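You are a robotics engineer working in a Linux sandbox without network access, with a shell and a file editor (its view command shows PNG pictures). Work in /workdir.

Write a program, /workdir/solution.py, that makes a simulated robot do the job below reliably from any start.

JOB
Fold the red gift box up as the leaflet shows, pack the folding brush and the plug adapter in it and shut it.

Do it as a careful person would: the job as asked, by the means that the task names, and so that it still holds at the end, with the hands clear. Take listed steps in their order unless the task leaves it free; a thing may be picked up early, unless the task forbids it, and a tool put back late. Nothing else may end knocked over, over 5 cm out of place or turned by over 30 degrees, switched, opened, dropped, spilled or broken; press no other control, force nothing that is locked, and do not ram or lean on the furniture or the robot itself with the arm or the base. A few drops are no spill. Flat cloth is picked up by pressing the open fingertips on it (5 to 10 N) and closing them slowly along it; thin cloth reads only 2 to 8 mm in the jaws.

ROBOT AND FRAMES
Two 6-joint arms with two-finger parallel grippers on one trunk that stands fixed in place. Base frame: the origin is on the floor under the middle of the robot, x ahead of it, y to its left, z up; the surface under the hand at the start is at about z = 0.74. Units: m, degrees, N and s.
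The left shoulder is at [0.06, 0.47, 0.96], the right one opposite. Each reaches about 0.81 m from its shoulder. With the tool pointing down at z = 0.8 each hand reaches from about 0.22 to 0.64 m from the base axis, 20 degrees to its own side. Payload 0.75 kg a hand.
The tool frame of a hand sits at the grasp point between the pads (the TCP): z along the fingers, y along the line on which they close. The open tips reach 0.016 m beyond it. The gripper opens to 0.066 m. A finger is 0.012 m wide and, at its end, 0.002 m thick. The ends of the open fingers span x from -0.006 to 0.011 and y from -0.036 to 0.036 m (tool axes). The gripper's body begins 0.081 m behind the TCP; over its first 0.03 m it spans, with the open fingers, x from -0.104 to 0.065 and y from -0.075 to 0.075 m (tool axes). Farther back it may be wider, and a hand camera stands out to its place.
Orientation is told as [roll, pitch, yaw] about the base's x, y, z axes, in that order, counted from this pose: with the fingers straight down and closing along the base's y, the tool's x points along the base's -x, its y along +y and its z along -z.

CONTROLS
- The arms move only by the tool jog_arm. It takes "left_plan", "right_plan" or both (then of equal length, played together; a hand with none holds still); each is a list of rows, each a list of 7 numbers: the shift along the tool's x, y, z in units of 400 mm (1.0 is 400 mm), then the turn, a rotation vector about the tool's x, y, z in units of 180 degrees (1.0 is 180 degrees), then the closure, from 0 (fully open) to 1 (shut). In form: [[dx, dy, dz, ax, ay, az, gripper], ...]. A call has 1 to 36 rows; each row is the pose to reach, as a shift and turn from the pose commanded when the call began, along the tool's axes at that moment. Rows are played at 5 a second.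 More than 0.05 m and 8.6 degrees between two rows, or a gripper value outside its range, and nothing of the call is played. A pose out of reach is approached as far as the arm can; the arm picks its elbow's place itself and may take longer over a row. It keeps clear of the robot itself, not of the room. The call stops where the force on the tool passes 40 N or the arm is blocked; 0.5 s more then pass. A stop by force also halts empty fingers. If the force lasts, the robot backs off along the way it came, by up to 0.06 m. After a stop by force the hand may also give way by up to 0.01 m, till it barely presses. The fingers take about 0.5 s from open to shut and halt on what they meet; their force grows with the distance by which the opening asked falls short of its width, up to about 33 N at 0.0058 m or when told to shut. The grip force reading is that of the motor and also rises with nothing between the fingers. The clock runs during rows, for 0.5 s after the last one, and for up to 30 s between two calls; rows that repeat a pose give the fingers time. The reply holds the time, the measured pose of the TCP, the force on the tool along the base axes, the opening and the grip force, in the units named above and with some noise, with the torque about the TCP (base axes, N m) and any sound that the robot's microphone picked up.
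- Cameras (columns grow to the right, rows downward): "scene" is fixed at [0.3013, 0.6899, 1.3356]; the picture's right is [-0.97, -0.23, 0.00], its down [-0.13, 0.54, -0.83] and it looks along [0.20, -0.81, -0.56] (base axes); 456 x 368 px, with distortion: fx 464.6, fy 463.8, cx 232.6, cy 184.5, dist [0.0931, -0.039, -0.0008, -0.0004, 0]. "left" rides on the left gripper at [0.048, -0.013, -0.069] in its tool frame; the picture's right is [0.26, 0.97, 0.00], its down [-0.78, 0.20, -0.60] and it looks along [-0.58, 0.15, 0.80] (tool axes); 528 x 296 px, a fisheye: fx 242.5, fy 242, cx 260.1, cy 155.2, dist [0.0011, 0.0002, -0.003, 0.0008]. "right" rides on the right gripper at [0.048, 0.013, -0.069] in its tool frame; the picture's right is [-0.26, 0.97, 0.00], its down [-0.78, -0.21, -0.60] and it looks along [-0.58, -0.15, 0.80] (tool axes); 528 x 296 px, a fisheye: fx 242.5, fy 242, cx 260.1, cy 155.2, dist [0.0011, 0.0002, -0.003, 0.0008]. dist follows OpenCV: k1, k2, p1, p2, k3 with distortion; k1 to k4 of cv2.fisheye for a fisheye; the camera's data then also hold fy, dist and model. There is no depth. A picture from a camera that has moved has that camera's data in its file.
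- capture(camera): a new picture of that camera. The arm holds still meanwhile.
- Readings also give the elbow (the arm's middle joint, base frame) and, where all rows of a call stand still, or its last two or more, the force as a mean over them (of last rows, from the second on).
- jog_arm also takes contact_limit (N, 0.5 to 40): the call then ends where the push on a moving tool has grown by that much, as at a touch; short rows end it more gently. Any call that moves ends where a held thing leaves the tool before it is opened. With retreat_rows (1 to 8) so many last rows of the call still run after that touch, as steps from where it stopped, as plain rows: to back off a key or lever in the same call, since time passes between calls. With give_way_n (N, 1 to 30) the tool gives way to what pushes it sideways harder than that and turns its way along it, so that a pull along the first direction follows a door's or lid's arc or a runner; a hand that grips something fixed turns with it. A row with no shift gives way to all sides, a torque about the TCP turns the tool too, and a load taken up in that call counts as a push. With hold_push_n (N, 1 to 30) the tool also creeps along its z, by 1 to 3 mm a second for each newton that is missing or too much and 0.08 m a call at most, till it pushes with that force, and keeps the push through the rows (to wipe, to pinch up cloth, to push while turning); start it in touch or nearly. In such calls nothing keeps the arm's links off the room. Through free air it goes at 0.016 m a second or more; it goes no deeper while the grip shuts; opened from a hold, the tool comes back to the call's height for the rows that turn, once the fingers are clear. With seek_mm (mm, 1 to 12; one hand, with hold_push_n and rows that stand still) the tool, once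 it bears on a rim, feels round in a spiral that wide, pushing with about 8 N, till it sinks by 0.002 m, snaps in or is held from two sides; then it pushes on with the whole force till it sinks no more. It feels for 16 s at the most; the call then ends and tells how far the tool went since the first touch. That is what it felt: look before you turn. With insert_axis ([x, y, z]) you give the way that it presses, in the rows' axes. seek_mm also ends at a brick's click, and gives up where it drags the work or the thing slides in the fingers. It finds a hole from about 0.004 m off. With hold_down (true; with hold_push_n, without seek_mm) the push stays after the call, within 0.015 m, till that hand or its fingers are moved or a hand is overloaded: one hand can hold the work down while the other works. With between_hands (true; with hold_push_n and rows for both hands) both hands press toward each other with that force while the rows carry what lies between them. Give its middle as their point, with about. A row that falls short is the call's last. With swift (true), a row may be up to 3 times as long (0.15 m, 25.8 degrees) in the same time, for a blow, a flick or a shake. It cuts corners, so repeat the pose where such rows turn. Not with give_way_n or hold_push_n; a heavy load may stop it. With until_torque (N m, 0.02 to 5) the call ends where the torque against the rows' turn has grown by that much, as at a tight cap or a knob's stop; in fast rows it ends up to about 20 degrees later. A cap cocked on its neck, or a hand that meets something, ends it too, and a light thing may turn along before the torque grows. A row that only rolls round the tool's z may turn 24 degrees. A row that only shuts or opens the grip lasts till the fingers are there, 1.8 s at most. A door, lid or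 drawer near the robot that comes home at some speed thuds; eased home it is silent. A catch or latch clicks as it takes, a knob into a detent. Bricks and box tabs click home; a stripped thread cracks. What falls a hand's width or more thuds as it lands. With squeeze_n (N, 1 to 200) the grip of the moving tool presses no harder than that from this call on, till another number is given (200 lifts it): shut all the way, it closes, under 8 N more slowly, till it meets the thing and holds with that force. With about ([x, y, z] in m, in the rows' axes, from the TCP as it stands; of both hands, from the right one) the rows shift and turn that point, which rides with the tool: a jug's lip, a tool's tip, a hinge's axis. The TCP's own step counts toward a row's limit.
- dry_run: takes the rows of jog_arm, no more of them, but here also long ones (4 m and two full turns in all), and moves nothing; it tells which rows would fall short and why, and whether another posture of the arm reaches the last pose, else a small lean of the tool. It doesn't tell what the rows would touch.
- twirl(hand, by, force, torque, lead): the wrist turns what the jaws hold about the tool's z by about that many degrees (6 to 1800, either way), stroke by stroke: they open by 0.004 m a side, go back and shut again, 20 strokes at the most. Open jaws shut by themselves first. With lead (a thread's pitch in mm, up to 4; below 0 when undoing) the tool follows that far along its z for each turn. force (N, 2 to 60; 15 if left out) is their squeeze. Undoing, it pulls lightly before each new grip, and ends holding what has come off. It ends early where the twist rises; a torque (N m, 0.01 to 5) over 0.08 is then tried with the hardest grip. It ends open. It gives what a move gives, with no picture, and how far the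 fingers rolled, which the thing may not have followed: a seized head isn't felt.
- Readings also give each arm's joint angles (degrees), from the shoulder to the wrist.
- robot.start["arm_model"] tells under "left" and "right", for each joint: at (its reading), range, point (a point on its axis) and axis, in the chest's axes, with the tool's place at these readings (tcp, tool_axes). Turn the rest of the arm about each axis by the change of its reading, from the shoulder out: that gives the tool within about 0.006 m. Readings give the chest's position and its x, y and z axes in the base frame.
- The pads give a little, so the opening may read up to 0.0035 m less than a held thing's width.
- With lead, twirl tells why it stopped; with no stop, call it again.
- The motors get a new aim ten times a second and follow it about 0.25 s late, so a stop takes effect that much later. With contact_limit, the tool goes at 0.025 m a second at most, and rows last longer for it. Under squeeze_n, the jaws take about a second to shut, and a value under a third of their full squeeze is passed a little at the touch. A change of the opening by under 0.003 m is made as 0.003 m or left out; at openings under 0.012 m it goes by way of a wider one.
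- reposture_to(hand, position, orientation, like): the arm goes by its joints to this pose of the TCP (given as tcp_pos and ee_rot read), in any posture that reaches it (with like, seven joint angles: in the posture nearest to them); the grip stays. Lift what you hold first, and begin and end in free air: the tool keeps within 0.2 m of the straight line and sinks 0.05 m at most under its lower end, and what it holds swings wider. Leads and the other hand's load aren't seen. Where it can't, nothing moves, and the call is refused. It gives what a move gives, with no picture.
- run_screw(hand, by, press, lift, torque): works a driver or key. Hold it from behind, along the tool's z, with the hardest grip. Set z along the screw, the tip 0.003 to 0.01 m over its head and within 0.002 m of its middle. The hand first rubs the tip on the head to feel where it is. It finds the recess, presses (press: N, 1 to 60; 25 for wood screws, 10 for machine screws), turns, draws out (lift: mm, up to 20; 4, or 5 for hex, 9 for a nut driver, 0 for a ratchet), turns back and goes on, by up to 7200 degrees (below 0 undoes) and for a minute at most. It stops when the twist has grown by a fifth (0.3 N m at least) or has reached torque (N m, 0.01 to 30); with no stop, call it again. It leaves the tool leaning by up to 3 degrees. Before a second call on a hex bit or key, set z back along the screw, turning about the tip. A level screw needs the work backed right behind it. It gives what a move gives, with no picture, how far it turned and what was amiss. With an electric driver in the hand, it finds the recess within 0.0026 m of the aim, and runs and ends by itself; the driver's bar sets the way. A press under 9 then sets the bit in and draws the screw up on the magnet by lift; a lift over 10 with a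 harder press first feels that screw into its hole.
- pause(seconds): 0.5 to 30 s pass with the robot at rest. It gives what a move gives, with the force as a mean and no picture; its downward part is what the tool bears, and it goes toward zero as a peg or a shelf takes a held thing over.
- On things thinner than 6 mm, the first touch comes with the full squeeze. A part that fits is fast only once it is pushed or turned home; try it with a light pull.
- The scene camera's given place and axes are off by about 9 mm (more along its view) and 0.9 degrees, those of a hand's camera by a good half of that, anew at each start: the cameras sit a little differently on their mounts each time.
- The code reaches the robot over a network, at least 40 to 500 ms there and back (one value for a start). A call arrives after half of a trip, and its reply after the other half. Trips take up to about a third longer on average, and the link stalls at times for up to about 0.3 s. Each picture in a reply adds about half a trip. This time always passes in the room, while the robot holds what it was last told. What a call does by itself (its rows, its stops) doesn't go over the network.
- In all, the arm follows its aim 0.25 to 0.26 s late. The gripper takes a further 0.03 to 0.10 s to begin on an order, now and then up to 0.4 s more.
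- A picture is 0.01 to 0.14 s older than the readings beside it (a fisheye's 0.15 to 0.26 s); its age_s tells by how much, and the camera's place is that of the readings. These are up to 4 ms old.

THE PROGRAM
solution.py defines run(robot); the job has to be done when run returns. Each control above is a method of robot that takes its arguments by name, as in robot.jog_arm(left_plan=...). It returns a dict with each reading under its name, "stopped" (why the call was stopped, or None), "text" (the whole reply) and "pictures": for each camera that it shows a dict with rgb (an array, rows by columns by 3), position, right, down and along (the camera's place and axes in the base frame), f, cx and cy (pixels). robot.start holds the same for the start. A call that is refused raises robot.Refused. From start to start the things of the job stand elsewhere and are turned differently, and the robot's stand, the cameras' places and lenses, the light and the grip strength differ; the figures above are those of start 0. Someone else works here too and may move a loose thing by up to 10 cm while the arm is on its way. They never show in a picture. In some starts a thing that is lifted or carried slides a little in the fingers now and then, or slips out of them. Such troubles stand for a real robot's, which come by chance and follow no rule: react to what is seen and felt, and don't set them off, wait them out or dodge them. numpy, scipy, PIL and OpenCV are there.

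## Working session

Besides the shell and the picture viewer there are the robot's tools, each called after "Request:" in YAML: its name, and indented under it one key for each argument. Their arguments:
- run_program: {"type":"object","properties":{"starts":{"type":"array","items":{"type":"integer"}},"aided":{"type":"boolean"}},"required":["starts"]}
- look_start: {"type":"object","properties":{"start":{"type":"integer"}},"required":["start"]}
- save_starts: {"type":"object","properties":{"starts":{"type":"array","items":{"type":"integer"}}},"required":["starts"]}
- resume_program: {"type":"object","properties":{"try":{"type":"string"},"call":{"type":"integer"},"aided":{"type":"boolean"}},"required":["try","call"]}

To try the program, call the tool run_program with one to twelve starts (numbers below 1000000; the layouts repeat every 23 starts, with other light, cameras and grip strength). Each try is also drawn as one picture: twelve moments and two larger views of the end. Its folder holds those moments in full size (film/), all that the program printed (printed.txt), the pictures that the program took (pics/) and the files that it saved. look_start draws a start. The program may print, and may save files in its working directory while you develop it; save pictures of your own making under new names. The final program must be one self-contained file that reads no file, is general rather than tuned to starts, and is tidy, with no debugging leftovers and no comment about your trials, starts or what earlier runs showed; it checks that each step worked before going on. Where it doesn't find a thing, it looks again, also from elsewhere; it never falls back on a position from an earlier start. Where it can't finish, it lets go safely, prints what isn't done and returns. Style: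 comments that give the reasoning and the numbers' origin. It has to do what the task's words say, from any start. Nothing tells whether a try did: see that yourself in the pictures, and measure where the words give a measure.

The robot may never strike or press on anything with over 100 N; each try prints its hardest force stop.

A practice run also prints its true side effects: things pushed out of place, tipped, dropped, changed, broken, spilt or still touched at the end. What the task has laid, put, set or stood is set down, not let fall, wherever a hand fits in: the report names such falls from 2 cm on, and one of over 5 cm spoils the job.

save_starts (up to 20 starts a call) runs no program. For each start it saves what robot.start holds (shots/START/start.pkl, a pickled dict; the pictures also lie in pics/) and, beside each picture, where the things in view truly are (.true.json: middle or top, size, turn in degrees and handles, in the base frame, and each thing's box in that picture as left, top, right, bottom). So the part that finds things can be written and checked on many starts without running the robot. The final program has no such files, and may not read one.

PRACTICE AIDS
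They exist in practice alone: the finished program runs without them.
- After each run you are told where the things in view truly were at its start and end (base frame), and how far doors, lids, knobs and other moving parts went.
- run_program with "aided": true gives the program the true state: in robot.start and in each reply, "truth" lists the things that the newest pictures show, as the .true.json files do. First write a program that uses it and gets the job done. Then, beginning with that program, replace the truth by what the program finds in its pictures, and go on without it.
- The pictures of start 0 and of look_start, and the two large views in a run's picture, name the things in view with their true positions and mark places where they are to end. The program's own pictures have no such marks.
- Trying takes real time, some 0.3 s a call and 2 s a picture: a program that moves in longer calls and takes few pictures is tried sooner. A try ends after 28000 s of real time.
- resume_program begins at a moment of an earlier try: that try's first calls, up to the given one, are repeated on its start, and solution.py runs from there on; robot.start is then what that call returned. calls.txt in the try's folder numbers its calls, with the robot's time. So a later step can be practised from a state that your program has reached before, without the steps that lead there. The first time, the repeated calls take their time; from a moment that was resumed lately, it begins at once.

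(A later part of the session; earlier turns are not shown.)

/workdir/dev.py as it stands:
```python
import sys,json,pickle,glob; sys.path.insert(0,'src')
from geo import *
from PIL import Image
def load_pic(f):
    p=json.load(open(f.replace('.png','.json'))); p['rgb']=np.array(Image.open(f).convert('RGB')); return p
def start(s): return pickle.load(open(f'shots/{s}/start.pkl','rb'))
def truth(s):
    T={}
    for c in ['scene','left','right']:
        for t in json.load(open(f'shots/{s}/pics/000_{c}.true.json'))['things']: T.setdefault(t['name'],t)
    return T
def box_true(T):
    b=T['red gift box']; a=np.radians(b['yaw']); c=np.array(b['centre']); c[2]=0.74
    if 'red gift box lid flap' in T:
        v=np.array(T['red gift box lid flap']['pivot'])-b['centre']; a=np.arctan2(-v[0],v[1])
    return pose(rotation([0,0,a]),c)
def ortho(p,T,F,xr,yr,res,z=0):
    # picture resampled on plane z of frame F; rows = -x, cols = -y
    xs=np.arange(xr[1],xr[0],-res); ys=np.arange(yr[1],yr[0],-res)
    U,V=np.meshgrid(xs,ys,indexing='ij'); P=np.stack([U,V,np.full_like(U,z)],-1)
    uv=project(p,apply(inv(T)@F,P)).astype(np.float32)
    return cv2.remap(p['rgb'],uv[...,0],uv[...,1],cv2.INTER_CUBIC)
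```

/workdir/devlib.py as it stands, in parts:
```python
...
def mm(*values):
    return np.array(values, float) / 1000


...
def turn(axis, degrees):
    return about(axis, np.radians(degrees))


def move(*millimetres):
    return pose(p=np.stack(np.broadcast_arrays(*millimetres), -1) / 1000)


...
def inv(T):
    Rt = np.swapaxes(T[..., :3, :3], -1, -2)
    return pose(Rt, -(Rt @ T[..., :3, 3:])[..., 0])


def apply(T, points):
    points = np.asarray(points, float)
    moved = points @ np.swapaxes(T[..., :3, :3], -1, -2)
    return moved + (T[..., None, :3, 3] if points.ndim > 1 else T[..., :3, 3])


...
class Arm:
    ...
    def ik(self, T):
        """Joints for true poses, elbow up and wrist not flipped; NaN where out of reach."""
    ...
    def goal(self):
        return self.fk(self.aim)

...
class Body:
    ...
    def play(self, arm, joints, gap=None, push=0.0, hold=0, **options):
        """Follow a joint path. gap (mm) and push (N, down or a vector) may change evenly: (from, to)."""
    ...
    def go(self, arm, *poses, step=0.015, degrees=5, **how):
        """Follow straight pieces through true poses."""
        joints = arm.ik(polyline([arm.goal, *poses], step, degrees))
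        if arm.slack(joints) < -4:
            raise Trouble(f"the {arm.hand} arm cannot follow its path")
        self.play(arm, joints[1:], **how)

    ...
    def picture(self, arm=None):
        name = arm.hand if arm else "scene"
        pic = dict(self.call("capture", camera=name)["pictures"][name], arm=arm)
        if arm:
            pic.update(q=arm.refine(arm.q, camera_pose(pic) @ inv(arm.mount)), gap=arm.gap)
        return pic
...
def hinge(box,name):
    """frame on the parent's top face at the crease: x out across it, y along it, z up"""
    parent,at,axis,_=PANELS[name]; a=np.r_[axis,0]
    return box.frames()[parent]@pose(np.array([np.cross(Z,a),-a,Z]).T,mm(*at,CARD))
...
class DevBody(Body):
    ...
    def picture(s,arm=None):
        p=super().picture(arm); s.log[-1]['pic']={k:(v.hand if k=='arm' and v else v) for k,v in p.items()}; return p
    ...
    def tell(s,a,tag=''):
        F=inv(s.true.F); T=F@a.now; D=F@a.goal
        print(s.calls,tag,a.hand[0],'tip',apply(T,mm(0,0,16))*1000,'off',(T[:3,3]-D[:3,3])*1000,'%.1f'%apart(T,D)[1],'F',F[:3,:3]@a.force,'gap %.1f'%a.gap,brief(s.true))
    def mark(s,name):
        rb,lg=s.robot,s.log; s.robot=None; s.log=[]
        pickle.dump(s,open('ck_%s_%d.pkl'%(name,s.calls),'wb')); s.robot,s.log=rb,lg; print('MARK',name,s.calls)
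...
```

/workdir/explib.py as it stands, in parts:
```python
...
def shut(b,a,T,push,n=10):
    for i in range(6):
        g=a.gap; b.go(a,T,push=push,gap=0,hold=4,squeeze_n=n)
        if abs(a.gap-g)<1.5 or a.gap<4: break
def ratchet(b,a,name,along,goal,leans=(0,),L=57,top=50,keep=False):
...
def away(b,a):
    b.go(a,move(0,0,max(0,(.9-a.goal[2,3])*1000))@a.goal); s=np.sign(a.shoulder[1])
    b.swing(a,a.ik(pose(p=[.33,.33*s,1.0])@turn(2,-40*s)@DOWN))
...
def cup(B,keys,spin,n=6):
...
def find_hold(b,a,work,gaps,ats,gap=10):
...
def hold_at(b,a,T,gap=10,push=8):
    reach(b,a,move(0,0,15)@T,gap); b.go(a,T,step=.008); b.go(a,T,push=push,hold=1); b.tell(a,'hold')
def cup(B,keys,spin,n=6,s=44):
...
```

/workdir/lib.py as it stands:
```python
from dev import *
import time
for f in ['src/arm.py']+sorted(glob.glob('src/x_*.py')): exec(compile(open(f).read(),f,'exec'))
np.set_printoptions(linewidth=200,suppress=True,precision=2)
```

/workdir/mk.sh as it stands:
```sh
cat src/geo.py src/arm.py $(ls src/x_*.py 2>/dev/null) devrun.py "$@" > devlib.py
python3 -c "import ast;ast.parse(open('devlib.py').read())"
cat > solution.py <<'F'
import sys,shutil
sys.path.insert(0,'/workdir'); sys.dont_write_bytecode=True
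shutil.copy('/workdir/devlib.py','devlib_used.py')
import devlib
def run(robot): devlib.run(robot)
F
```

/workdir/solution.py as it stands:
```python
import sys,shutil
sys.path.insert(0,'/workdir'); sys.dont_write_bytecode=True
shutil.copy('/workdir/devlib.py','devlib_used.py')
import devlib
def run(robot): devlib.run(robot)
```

Request:
resume_program:
  try: "019_start8"
  call: 70
  aided: true

```text
start 8: the program ran to its end; ended at 504 s after 147 calls; force stops 0; side effects: none; picture: runs/029_start8/film.png
truly, at the start (base frame, m): red gift box middle [0.355, -0.144, 0.741], turned 2.0 degrees; folding brush middle [0.575, -0.019, 0.75], turned 47.0 degrees; red gift box inside top [0.355, -0.142, 0.743], turned 2.0 degrees; plug adapter middle [0.59, -0.214, 0.751], turned -128.0 degrees; red gift box lid middle [0.348, 0.041, 0.741], turned to -0.0 degrees (shut 90.0, open 0.0); red gift box back wall middle [0.352, -0.049, 0.741], turned to -0.0 degrees (shut 90.0, open 0.0); red gift box lid flap middle [0.344, 0.126, 0.741], turned to -0.0 degrees (shut 90.0, open 0.0); red gift box right lid wing middle [0.456, 0.049, 0.741], turned to 0.0 degrees (shut 90.0, open 0.0); red gift box left lid wing middle [0.24, 0.04, 0.741], turned to 0.0 degrees (shut 90.0, open 0.0); red gift box right back ear middle [0.472, -0.047, 0.741], turned to 0.0 degrees (shut 90.0, open 0.0); red gift box left back ear middle [0.232, -0.056, 0.741], turned to 0.0 degrees (shut 90.0, open 0.0); short finger middle [0.465, 0.195, 0.76], turned -90.0 degrees; red gift box inner wall middle [0.362, -0.302, 0.741], turned to -0.0 degrees (shut 90.0, open 0.0); red gift box wall top middle [0.361, -0.271, 0.741], turned to -0.0 degrees (shut 90.0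, open 0.0); red gift box front wall middle [0.359, -0.239, 0.741], turned to -0.0 degrees (shut 90.0, open 0.0); red gift box right side middle [0.475, -0.139, 0.741], turned to -0.0 degrees (shut 90.0, open 0.0)
truly, at the end (base frame, m): red gift box middle [0.33, -0.078, 0.742], turned 0.0 degrees; folding brush middle [0.577, -0.019, 0.75], turned 49.0 degrees; red gift box inside top [0.33, -0.076, 0.743], turned 0.0 degrees; plug adapter middle [0.59, -0.214, 0.751], turned -128.0 degrees; red gift box right front ear middle [0.393, -0.143, 0.771], turned to 87.8 degrees (shut 90.0, open 0.0); red gift box right back ear middle [0.393, -0.014, 0.771], turned to 88.0 degrees (shut 90.0, open 0.0); red gift box right side middle [0.422, -0.079, 0.77], turned to 87.9 degrees (shut 90.0, open 0.0); red gift box left front ear middle [0.266, -0.143, 0.771], turned to 86.8 degrees (shut 90.0, open 0.0); red gift box left back ear middle [0.267, -0.013, 0.771], turned to 87.3 degrees (shut 90.0, open 0.0); red gift box left side middle [0.237, -0.078, 0.77], turned to 87.9 degrees (shut 90.0, open 0.0); red gift box front wall middle [0.329, -0.173, 0.742], turned to 0.0 degrees (shut 90.0, open 0.0); red gift box back wall middle [0.33, 0.017, 0.742], turned to -0.0 degrees (shut 90.0, open 0.0); red gift box wall top middle [0.329, -0.205, 0.742], turned to -0.2 degrees (shut 90.0, open 0.0); red gift box inner wall middle [0.329, -0.237, 0.742], turned to 0.2 degrees (shut 90.0, open 0.0); red gift box lid middle [0.331, 0.107, 0.741], turned to 0.0 degrees (shut 90.0, open 0.0); red gift box right lid wing middle [0.439, 0.11, 0.742], turned to 0.5 degrees (shut 90.0, open 0.0)
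truly, parts that move: red gift box lid turns from 90 (shut) to 0 (open) degrees: -0 at the start, -0 to 0.2 on the way, 0 at the end; red gift box back wall turns from 90 (shut) to 0 (open) degrees: -0 at the start, -0.3 to 0.2 on the way, -0 at the end; red gift box lid flap turns from 90 (shut) to 0 (open) degrees: -0 at the start, -0 to 0.1 on the way, 0.1 at the end; red gift box right lid wing turns from 90 (shut) to 0 (open) degrees: 0 at the start, 0 to 0.8 on the way, 0.5 at the end; red gift box left lid wing turns from 90 (shut) to 0 (open) degrees: 0 at the start, 0 to 0.9 on the way, 0.8 at the end; red gift box right back ear turns from 90 (shut) to 0 (open) degrees: 0 at the start, -38.3 to 150.7 on the way, 88 at the end; red gift box left back ear turns from 90 (shut) to 0 (open) degrees: 0 at the start, -32.2 to 149.9 on the way, 87.3 at the end; red gift box inner wall turns from 90 (shut) to 0 (open) degrees: -0 at the start, -0 to 0.4 on the way, 0.2 at the end
097, {'spin': 1})]
164 around l tip [-103.5  102.8   43.6] off [-1.1 -0.3  0.5] 0.3 F [ 0.7 -1.2  1.5] gap 25.9 (0.3515 -0.0629 1.1) earBR~-16 earBL=-13
165 pinched l tip [-102.3  102.8   42.9] off [ 0.  -0.2 -0.2] 0.4 F [ 0.7 -0.9  3.7] gap 2.4 (0.3515 -0.0629 1.1) earBR~-16 earBL=-13
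166 up l tip [-102.3  102.8   42.8] off [-0.1 -0.2 -0.3] 0.4 F [ 2.3 -1.5  5.7] gap 2.4 (0.3515 -0.0629 1.1) earBR~-16 earBL=-13
167 turned l tip [-57.   84.4  44.6] off [ 0.5  0.7 -0.2] 0.4 F [-4.8  6.2  2. ] gap 2.4 (0.3515 -0.0630 1.1) earBR=-16 earBL=59
168 turned l tip [-53.3  50.3  44.2] off [ 1.2  1.1 -0.6] 0.6 F [-3.4  9.5  2. ] gap 2.2 (0.3515 -0.0630 1.1) earBR=-16 earBL=109
170 turned l tip [-71.1  28.9  43.8] off [ 1.3  1.  -0.4] 0.3 F [-2.9  8.8  2. ] gap 2.4 (0.3515 -0.0630 1.1) earBR=-16 earBL=150
171 back l tip [-51.2  63.4  44.3] off [ 0.7  0.2 -0.6] 0.2 F [ 5.3 -8.3 -2.1] gap 2.2 (0.3515 -0.0630 1.1) earBR=-16
173 off l tip [-50.8  63.4  80.1] off [1.  0.3 0.2] 0.2 F [-0.6  0.8 -3.9] gap 20.2 (0.3515 -0.0630 1.1) earBR=-16
183 dragged r tip [-15.   14.5   6.3] off [-11.7   3.    1. ] 1.4 F [-0.1 -0.8  0.5] gap 65.5 (0.2977 -0.0346 -3.3) earBR=-16
191 hold r tip [   5.  -142.8    6.7] off [0.  0.2 0.6] 0.3 F [0.7 0.5 8.6] gap 39.6 (0.2973 -0.0350 -3.2) earBR=-16
best [(20.401642936699467, {'spin': -1}), (-99.0, {'spin': 1})]
195 around l tip [102.9  95.5  43.7] off [-0.1 -1.3  0.8] 0.3 F [ 1.3 -0.4  2.2] gap 26.2 (0.2973 -0.0351 -3.2) earBR=-16
196 pinched l tip [103.   96.   42.8] off [-0.1 -0.8 -0.2] 0.2 F [ 0.9 -0.5  2.6] gap 2.4 (0.2973 -0.0351 -3.2) earBR=-15
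197 up l tip [102.   96.4  42.9] off [-0.5 -0.5 -0.2] 0.2 F [-1.1  0.  -0.8] gap 2.4 (0.2973 -0.0351 -3.2) earBR=-15
198 turned l tip [65.5 81.1 44.1] off [ 1.8  0.9 -0.4] 0.3 F [-3.1  6.5  1.2] gap 2.4 (0.2966 -0.0348 -3.0) earBR=59
199 turned l tip [62.1 52.8 44.3] off [ 1.2  2.  -0.3] 0.2 F [-4.8  7.6  1.9] gap 2.4 (0.2967 -0.0348 -3.0) earBR=109
201 turned l tip [77.6 34.3 43.5] off [ 1.5  1.8 -0.6] 0.2 F [-5.2  7.3  2.6] gap 2.4 (0.2967 -0.0348 -3.1) earBR=151
202 back l tip [60.2 63.6 44. ] off [ 1.5  0.7 -0.7] 0.5 F [ 6.8 -8.4 -2.4] gap 2.4 (0.2967 -0.0348 -3.1) 
204 off l tip [59.4 63.7 79.6] off [ 0.7  0.9 -0.1] 0.2 F [-0.6  1.2 -3. ] gap 20.4 (0.2968 -0.0348 -3.1) 
214 dragged r tip [8.4 0.  6. ] off [ 3.9 -4.5  0.7] 1.0 F [ 1.   6.4 -1.2] gap 65.8 (0.3292 -0.0767 -0.5) 
217  r tip [ 7.6  2.2 24.1] off [ 3.7 -4.  -1.2] 0.4 F [ 1.6  2.4 -2.9] gap 65.5 (0.3298 -0.0784 -0.4) 
MARK earsB 217
```

```bash
cd /workdir; grep -E " (135|pressed|off) [rl] " runs/029_start8/printed.txt
```

```text
82 135 r tip [-40.9   4.7  36. ] off [-1.4  1.6  0.2] 0.5 F [-6.7 -4.5  2.9] gap 40.8 (0.3764 -0.1382 3.0) sideR=70 sideL=133
83 pressed r tip [-31.9   3.9  26.1] off [ 5.7 -0.4  0.5] 0.9 F [-9.9 -2.6 15. ] gap 41.3 (0.3830 -0.1377 4.5) sideR=70 sideL=150 earFL=-32 earBL=-32
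85 off r tip [-93.    5.9  76.1] off [-1.1  0.3 -0.4] 0.4 F [-0.9 -0.4 -2.7] gap 40.6 (0.3831 -0.1377 4.5) sideR~70 earFL=-13 earBL=-13
92 135 r tip [45.3 -5.6 38.8] off [ 5.3 -2.9  3. ] 0.8 F [ 8.2  3.9 -1.1] gap 40.8 (0.3826 -0.1379 4.4) sideR=127 earFL~-13 earBL=-13
93 pressed r tip [29.6 -3.9 25.9] off [-2.8 -1.5  1.7] 0.7 F [ 5.7 -2.3 16.7] gap 41.0 (0.3810 -0.1383 4.0) sideR=152 earFR=-38 earBR=-38 earFL~-13 earBL=-13
95 off r tip [86.8 -2.4 75.9] off [-0.5 -0.5 -0.6] 0.2 F [-1.3  0.6 -3.8] gap 40.6 (0.3811 -0.1383 4.0) earFR=-16 earBR=-16 earFL~-13 earBL=-13
126 off r tip [-51.3 -63.9  79.7] off [ 0.6 -0.7 -0.2] 0.3 F [-0.2  0.4 -4.4] gap 20.4 (0.3566 -0.0944 1.3) earFR~-16 earBR~-16 earBL=-13
141 off r tip [ 59.2 -64.5  78.9] off [ 1.5 -1.3 -0.8] 0.2 F [ 0.8 -0.  -3.9] gap 20.2 (0.3568 -0.0944 1.4) earBR~-16 earBL=-13
173 off l tip [-50.8  63.4  80.1] off [1.  0.3 0.2] 0.2 F [-0.6  0.8 -3.9] gap 20.2 (0.3515 -0.0630 1.1) earBR=-16
204 off l tip [59.4 63.7 79.6] off [ 0.7  0.9 -0.1] 0.2 F [-0.6  1.2 -3. ] gap 20.4 (0.2968 -0.0348 -3.1) 
```

```bash
cd /workdir; cp runs/029_start8/ck_earsB_217.pkl resume.pkl
cat > exp2.py <<'E'
def body(b,resumed):
    L,R=b.arms
    b.go(R,move(0,0,100)@R.goal)
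    k=ratchet(b,R,'inner',0,200,L=56.5,keep=True)
    B=b.true; G=R.now; H=hinge(B,'front')@move(0,0,-1.5); p=apply(inv(H),apply(G,mm(3,0,16)))
    def P(f):
        tip=apply(H@turn(1,-f),p); T=H@turn(1,-f*0.12)@inv(H)@G; T[:3,3]+=tip-apply(T,mm(3,0,16)); return T
    Th=find_hold(b,L,np.array([P(f) for f in (0,30,60,75,92)]+[move(0,0,70)@P(60)]),3,[(x,y) for x in(-30,0,30) for y in (10,25)])
    hold_at(b,L,Th)
    b.go(R,*[P(f) for f in np.linspace(0,90,22)],hold=25); b.tell(R,'raised')
    b.go(R,*[P(f) for f in np.linspace(90,60,8)]); b.go(R,R.goal,gap=50,hold=5,squeeze_n=200); b.go(R,move(0,0,75)@R.goal); b.tell(R,'off'); b.mark('front')
    B=b.true; k=dict(spin=k['spin'])
    keys=[(B.v['front']-10,B.v['rim'],B.v['inner'],28,30),(80,2,45,28,20),(82,6,70,28,10),(84,10,88,25,4),(86,15,100,18,3),(88,22,112,10,3),(89,40,116,0,3),(89,60,113,0,3),(90,75,105,0,3)]
    T,g=cup(B,keys[:1]*2,**k); b.go(R,move(0,-20,45)@T[0],gap=g[0]); b.go(R,move(0,-10,0)@T[0])
    for j in range(len(keys)-1):
        T,g=cup(B,keys[j:j+2],n=6,**k); b.play(R,R.ik(T),gap=g,hold=2); b.tell(R,str(keys[j+1])); b.picture(R)
        if j==2: b.picture(); b.go(L,L.goal@move(0,0,-40)); away(b,L)
    shut(b,R,R.goal,0,20); b.tell(R,'squeezed'); b.mark('squeezed')
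    b.go(R,R.goal,gap=25,hold=4,squeeze_n=200); b.go(R,move(0,0,110)@R.goal); b.tell(R,'off'); b.picture(R); b.picture(); b.mark('rolled')
E
sh mk.sh explib.py exp2.py
```

```text
(no output)
```

Request:
resume_program:
  try: "029_start8"
  call: 217
  aided: true

```text
start 8: the program ran to its end; ended at 638 s after 59 calls; force stops 0; side effects: gift box front is still touched; gift box inner is still touched; picture: runs/030_start8/film.png
truly, at the start (base frame, m): red gift box middle [0.355, -0.144, 0.741], turned 2.0 degrees; folding brush middle [0.575, -0.019, 0.75], turned 47.0 degrees; red gift box inside top [0.355, -0.142, 0.743], turned 2.0 degrees; plug adapter middle [0.59, -0.214, 0.751], turned -128.0 degrees; red gift box lid middle [0.348, 0.041, 0.741], turned to -0.0 degrees (shut 90.0, open 0.0); red gift box back wall middle [0.352, -0.049, 0.741], turned to -0.0 degrees (shut 90.0, open 0.0); red gift box lid flap middle [0.344, 0.126, 0.741], turned to -0.0 degrees (shut 90.0, open 0.0); red gift box right lid wing middle [0.456, 0.049, 0.741], turned to 0.0 degrees (shut 90.0, open 0.0); red gift box left lid wing middle [0.24, 0.04, 0.741], turned to 0.0 degrees (shut 90.0, open 0.0); red gift box right back ear middle [0.472, -0.047, 0.741], turned to 0.0 degrees (shut 90.0, open 0.0); red gift box left back ear middle [0.232, -0.056, 0.741], turned to 0.0 degrees (shut 90.0, open 0.0); short finger middle [0.465, 0.195, 0.76], turned -90.0 degrees; red gift box inner wall middle [0.362, -0.302, 0.741], turned to -0.0 degrees (shut 90.0, open 0.0); red gift box wall top middle [0.361, -0.271, 0.741], turned to -0.0 degrees (shut 90.0, open 0.0); red gift box front wall middle [0.359, -0.239, 0.741], turned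 to -0.0 degrees (shut 90.0, open 0.0); red gift box right side middle [0.475, -0.139, 0.741], turned to -0.0 degrees (shut 90.0, open 0.0)
truly, at the end (base frame, m): red gift box middle [0.332, -0.1, 0.828], turned -1.0 degrees; folding brush middle [0.577, -0.019, 0.75], turned 49.0 degrees; red gift box inside top [0.332, -0.097, 0.829], turned -1.0 degrees; plug adapter middle [0.59, -0.214, 0.751], turned -128.0 degrees; red gift box front wall middle [0.332, -0.154, 0.876], turned to 88.8 degrees (shut 90.0, open 0.0); red gift box inner wall middle [0.332, -0.137, 0.879], turned to 114.3 degrees (shut 90.0, open 0.0); red gift box wall top middle [0.332, -0.143, 0.905], turned to 42.1 degrees (shut 90.0, open 0.0); red gift box right front ear middle [0.394, -0.151, 0.875], turned to 89.5 degrees (shut 90.0, open 0.0); red gift box right side middle [0.424, -0.091, 0.855], turned to 89.1 degrees (shut 90.0, open 0.0); red gift box left side middle [0.24, -0.09, 0.855], turned to 89.1 degrees (shut 90.0, open 0.0); red gift box right back ear middle [0.395, -0.03, 0.835], turned to 87.5 degrees (shut 90.0, open 0.0); red gift box left back ear middle [0.27, -0.028, 0.835], turned to 85.9 degrees (shut 90.0, open 0.0); red gift box back wall middle [0.333, -0.009, 0.798], turned to 0.9 degrees (shut 90.0, open 0.0); red gift box lid middle [0.334, 0.077, 0.772], turned to 1.0 degrees (shut 90.0, open 0.0); red gift box right lid wing middle [0.442, 0.079, 0.772], turned to 0.5 degrees (shut 90.0, open 0.0); red gift box left lid wing middle [0.226, 0.081, 0.772], turned to 0.6 degrees (shut 90.0, open 0.0)
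truly, parts that move: red gift box lid turns from 90 (shut) to 0 (open) degrees: -0 at the start, -0 to 1 on the way, 1 at the end; red gift box back wall turns from 90 (shut) to 0 (open) degrees: -0 at the start, -0.8 to 0.9 on the way, 0.9 at the end; red gift box lid flap turns from 90 (shut) to 0 (open) degrees: -0 at the start, -0 to 0.1 on the way, 0 at the end; red gift box right lid wing turns from 90 (shut) to 0 (open) degrees: 0 at the start, 0 to 0.8 on the way, 0.5 at the end; red gift box left lid wing turns from 90 (shut) to 0 (open) degrees: 0 at the start, 0 to 0.9 on the way, 0.6 at the end; red gift box right back ear turns from 90 (shut) to 0 (open) degrees: 0 at the start, -38.3 to 150.7 on the way, 87.5 at the end; red gift box left back ear turns from 90 (shut) to 0 (open) degrees: 0 at the start, -32.2 to 149.9 on the way, 85.9 at the end; red gift box inner wall turns from 90 (shut) to 0 (open) degrees: -0 at the start, -0 to 133.9 on the way, 114.3 at the end
ap 49.0 (0.3308 -0.0777 -0.2) inner=23
233 rolled r tip [   1.9 -146.8   22.8] off [1.  2.  1.2] 0.6 F [-4.  -5.6 16.2] gap 46.3 (0.3312 -0.0772 -0.1) inner=70
235 back r tip [   2.1 -160.8    3.5] off [-0.4  1.9  0.7] 0.2 F [2.1 3.9 2.4] gap 66.0 (0.3294 -0.0792 -0.1) inner=38
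238 grip r tip [   2.  -132.     3.9] off [0.5 5.  1. ] 0.5 F [-0.5  0.5 10.6] gap 2.4 (0.3322 -0.0832 -0.7) inner=82
holds [(13, 4, 56, (0, 25), 25, -90, 180), (12, 2, 56, (0, 25), 25, -70, 180), (12, 1, 56, (0, 25), 25, -110, 180), (12, 1, 30, (0, 10), 35, -90, 180), (11, 3, 30, (0, 25), 35, -90, 180), (11, 4, 56, (30, 10), 25, -110, 180)]
243 hold l tip [-1.8 22.4  3.5] off [-1.8 -0.1 -0.7] 0.5 F [-2.7  4.1  9.9] gap 10.1 (0.3322 -0.0833 -0.7) inner=83
245 raised r tip [  1.7 -67.7  67.3] off [ 0.4 -3.6  0.2] 0.7 F [-4.9 -8.5  3.5] gap 2.2 (0.3326 -0.0833 -0.5) front=90 inner=15
248 off r tip [  2.2 -97.8 134.1] off [ 0.9 -0.7 -0.4] 0.5 F [-0.5 -0.  -4.1] gap 49.9 (0.3326 -0.0833 -0.5) front=50 inner=34
MARK front 248
251 (80, 2, 45, 28, 20) r tip [  3.8 -78.4  88.2] off [ 0.7 -1.9  0.7] 0.5 F [-3.5 -4.6  1.1] gap 55.7 (0.3326 -0.0836 -0.6) front=82 inner=44
253 (82, 6, 70, 28, 10) r tip [  4.  -59.3  70.9] off [1.  0.6 1.7] 0.2 F [-3.7 -4.   3.2] gap 58.8 (0.3327 -0.0835 -0.6) front=86 rim=7 inner=64
255 (84, 10, 88, 25, 4) r tip [  4.2 -49.8  56.1] off [1.1 2.1 2.3] 0.5 F [-3.6 -3.7  4. ] gap 53.3 (0.3327 -0.0835 -0.6) front=89 rim=10 inner=81
261 (86, 15, 100, 18, 3) r tip [  4.  -48.2  45.5] off [1.2 2.1 2.1] 0.4 F [-3.9 -4.1  3.5] gap 47.5 (0.3329 -0.0833 -0.6) front=90 rim=10 inner=99
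263 (88, 22, 112, 10, 3) r tip [  4.  -51.6  35.9] off [1.6 1.9 2.7] 0.4 F [-3.5 -4.3  3.8] gap 38.9 (0.3333 -0.0820 -0.5) front=88 rim=10 inner=119
265 (89, 40, 116, 0, 3) r tip [  3.9 -55.1  28.3] off [1.5 3.8 3.6] 0.6 F [-3.5 -4.   5. ] gap 28.8 (0.3333 -0.0816 -0.5) front=90 rim=14 inner=134
267 (89, 60, 113, 0, 3) r tip [  4.  -60.   22.7] off [1.7 4.3 4. ] 1.0 F [0.4 2.1 7.8] gap 18.5 (0.3334 -0.0814 -0.4) front=90 rim=36 inner=128
269 (90, 75, 105, 0, 3) r tip [  4.1 -62.3  20.5] off [1.9 3.6 4.2] 0.9 F [ 1.  2. 10.] gap 13.4 (0.3335 -0.0818 -0.4) front=90 rim=48 inner=124
272 squeezed r tip [  4.  -64.8  18.9] off [1.8 1.3 2.6] 0.7 F [-0.5  0.1  6.8] gap 8.4 (0.3334 -0.0817 -0.4) front=90 rim=59 inner=120 UP0,1
MARK squeezed 272
274 off r tip [  3.7 -52.3 125.6] off [ 0.9 -0.5 -0.7] 0.2 F [ 0.3 -0.2 -3.6] gap 25.2 (0.3324 -0.0963 -0.3) front=89 rim=42 inner=114 UP85,18
MARK rolled 276
```

```bash
cd /workdir; cp runs/030_start8/ck_squeezed_272.pkl resume.pkl
cat > exp2.py <<'E'
def body(b,resumed):
    L,R=b.arms; G=R.goal
    for d,f in((2,5),(4,10),(7,15),(9,22)):
        b.go(R,move(0,0,-d)@G,push=f,step=.002,hold=3); b.tell(R,'down')
    b.picture(R); print(b.reply['text'][:600])
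    b.go(R,R.goal,gap=64,hold=6,squeeze_n=200); b.tell(R,'open'); b.go(R,move(0,0,110)@R.goal); b.tell(R,'off'); b.picture(R); b.picture(); b.mark('rolled')
E
sh mk.sh explib.py exp2.py
```

```text
(no output)
```

Request:
resume_program:
  try: "030_start8"
  call: 272
  aided: true

```text
start 8: the program ran to its end; ended at 645 s after 9 calls; force stops 0; side effects: none; picture: runs/031_start8/film.png
truly, at the start (base frame, m): red gift box middle [0.355, -0.144, 0.741], turned 2.0 degrees; folding brush middle [0.575, -0.019, 0.75], turned 47.0 degrees; red gift box inside top [0.355, -0.142, 0.743], turned 2.0 degrees; plug adapter middle [0.59, -0.214, 0.751], turned -128.0 degrees; red gift box lid middle [0.348, 0.041, 0.741], turned to -0.0 degrees (shut 90.0, open 0.0); red gift box back wall middle [0.352, -0.049, 0.741], turned to -0.0 degrees (shut 90.0, open 0.0); red gift box lid flap middle [0.344, 0.126, 0.741], turned to -0.0 degrees (shut 90.0, open 0.0); red gift box right lid wing middle [0.456, 0.049, 0.741], turned to 0.0 degrees (shut 90.0, open 0.0); red gift box left lid wing middle [0.24, 0.04, 0.741], turned to 0.0 degrees (shut 90.0, open 0.0); red gift box right back ear middle [0.472, -0.047, 0.741], turned to 0.0 degrees (shut 90.0, open 0.0); red gift box left back ear middle [0.232, -0.056, 0.741], turned to 0.0 degrees (shut 90.0, open 0.0); short finger middle [0.465, 0.195, 0.76], turned -90.0 degrees; red gift box inner wall middle [0.362, -0.302, 0.741], turned to -0.0 degrees (shut 90.0, open 0.0); red gift box wall top middle [0.361, -0.271, 0.741], turned to -0.0 degrees (shut 90.0, open 0.0); red gift box front wall middle [0.359, -0.239, 0.741], turned to -0.0 degrees (shut 90.0, open 0.0); red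 gift box right side middle [0.475, -0.139, 0.741], turned to -0.0 degrees (shut 90.0, open 0.0)
truly, at the end (base frame, m): red gift box middle [0.335, -0.081, 0.742], turned -1.0 degrees; folding brush middle [0.577, -0.019, 0.75], turned 49.0 degrees; red gift box inside top [0.335, -0.079, 0.743], turned -1.0 degrees; plug adapter middle [0.59, -0.214, 0.751], turned -128.0 degrees; red gift box inner wall middle [0.334, -0.156, 0.802], turned to 75.5 degrees (shut 90.0, open 0.0); red gift box wall top middle [0.334, -0.183, 0.79], turned to 33.4 degrees (shut 90.0, open 0.0); red gift box front wall middle [0.334, -0.165, 0.764], turned to 52.0 degrees (shut 90.0, open 0.0); red gift box right front ear middle [0.397, -0.146, 0.771], turned to 88.2 degrees (shut 90.0, open 0.0); red gift box left front ear middle [0.272, -0.145, 0.771], turned to 87.5 degrees (shut 90.0, open 0.0); red gift box right side middle [0.427, -0.082, 0.77], turned to 88.8 degrees (shut 90.0, open 0.0); red gift box left side middle [0.243, -0.08, 0.77], turned to 88.6 degrees (shut 90.0, open 0.0); red gift box right back ear middle [0.399, -0.017, 0.771], turned to 87.3 degrees (shut 90.0, open 0.0); red gift box left back ear middle [0.273, -0.015, 0.771], turned to 85.9 degrees (shut 90.0, open 0.0); red gift box back wall middle [0.336, 0.014, 0.742], turned to -0.1 degrees (shut 90.0, open 0.0); long finger middle [0.465, 0.245, 0.766], turned -90.0 degrees; red gift box lid middle [0.337, 0.104, 0.742], turned to 0.0 degrees (shut 90.0, open 0.0)
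truly, parts that move: red gift box lid turns from 90 (shut) to 0 (open) degrees: -0 at the start, -0 to -0 on the way, 0 at the end; red gift box back wall turns from 90 (shut) to 0 (open) degrees: -0 at the start, -0.8 to 0.1 on the way, -0.1 at the end; red gift box lid flap turns from 90 (shut) to 0 (open) degrees: -0 at the start, -0 to 0.1 on the way, 0 at the end; red gift box right lid wing turns from 90 (shut) to 0 (open) degrees: 0 at the start, 0 to 0.5 on the way, 0.5 at the end; red gift box left lid wing turns from 90 (shut) to 0 (open) degrees: 0 at the start, 0 to 0.7 on the way, 0.6 at the end; red gift box right back ear turns from 90 (shut) to 0 (open) degrees: 0 at the start, 0 to 88 on the way, 87.3 at the end; red gift box left back ear turns from 90 (shut) to 0 (open) degrees: 0 at the start, 0 to 87.3 on the way, 85.9 at the end; red gift box inner wall turns from 90 (shut) to 0 (open) degrees: -0 at the start, -0 to 133.9 on the way, 75.5 at the end
273 down r tip [  3.9 -64.9  18.7] off [1.7 1.3 4.4] 0.7 F [ 0.1  0.9 14.4] gap 8.4 (0.3334 -0.0816 -0.4) front=90 rim~59 inner=120
274 down r tip [  4.  -64.7  18.5] off [1.8 1.5 6.2] 0.7 F [-1.  -0.2 21.9] gap 8.4 (0.3334 -0.0816 -0.4) front=90 rim~59 inner=120
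275 down r tip [  4.2 -64.4  16.9] off [2.  1.8 7.6] 1.0 F [-1.4 -0.7 27.3] gap 8.4 (0.3335 -0.0815 -0.4) front=90 rim~59 inner=119
276 down r tip [  4.1 -64.7  12.7] off [1.8 1.5 5.4] 0.8 F [-1.7 -0.2 28.8] gap 8.4 (0.3334 -0.0816 -0.4) front=90 rim~59 inner=119
time_s: 639.2
left_tcp_pos: [0.3263, 0.3315, 1.0008]
left_ee_rot: [-3.9, 0.4, -39.2]
left_force: [0.0, -1.5, 0.0]
left_mean force: [0.99, -0.85, 0.07]
left_torque: [0.01, 0.05, 0.06]
left_finger_gap: 0.0103
left_grip_force: 0.1
left_joint angles: [25.1, -9.0, 0.0, 111.6, 3.7, 78.8, -15.0]
left_elbow: [0.0708, 0.4651, 1.2658]
right_tcp_pos: [0.3346, -0.1404, 0.7698]
right_ee_rot: [2.4, 0.1, -3.3]
right_force: [-1.9, -0.2, 27.1]
right_mean force: [-1.73, -0.19, 28.81]
right_torque: [-0.06, 0.09, 0.06]
right_finger_gap: 0.0084
right_grip_force: 18.9
right_joint angles: [49.4, 32.3, 0.0, 102.8, 2.
278 open r tip [  2.8 -61.    4.4] off [ 0.8 -5.8 -2.9] 0.7 F [-0.1 -0.8  1.3] gap 64.1 (0.3339 -0.0929 -1.0) front=61 rim=33 inner=76
279 off r tip [  4.4 -69.7 117.3] off [ 3.8 -2.5  0. ] 0.3 F [ 0.5 -0.4 -4. ] gap 63.8 (0.3353 -0.0808 -0.7) front=52 rim=33 inner=76
MARK rolled 281
```

```bash
cd /workdir; ls; wc -l src/*.py devrun.py explib.py exp2.py lib.py dev.py; cat mk.sh
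```

```text
cal1.pkl
cal5.pkl
cal6.pkl
dev.py
devlib.py
devrun.py
exp2.py
exp3.py
explib.py
lib.py
mk.sh
mont.py
old
pics
resume.pkl
runs
shots
solution.py
src
start0
t.py
v
  207 src/arm.py
  119 src/geo.py
  114 src/x_1box.py
    8 src/x_2ops.py
   19 src/x_3shape.py
   54 devrun.py
  121 explib.py
    6 exp2.py
    4 lib.py
   22 dev.py
  674 total
cat src/geo.py src/arm.py $(ls src/x_*.py 2>/dev/null) devrun.py "$@" > devlib.py
python3 -c "import ast;ast.parse(open('devlib.py').read())"
cat > solution.py <<'F'
import sys,shutil
sys.path.insert(0,'/workdir'); sys.dont_write_bytecode=True
shutil.copy('/workdir/devlib.py','devlib_used.py')
import devlib
def run(robot): devlib.run(robot)
F
```

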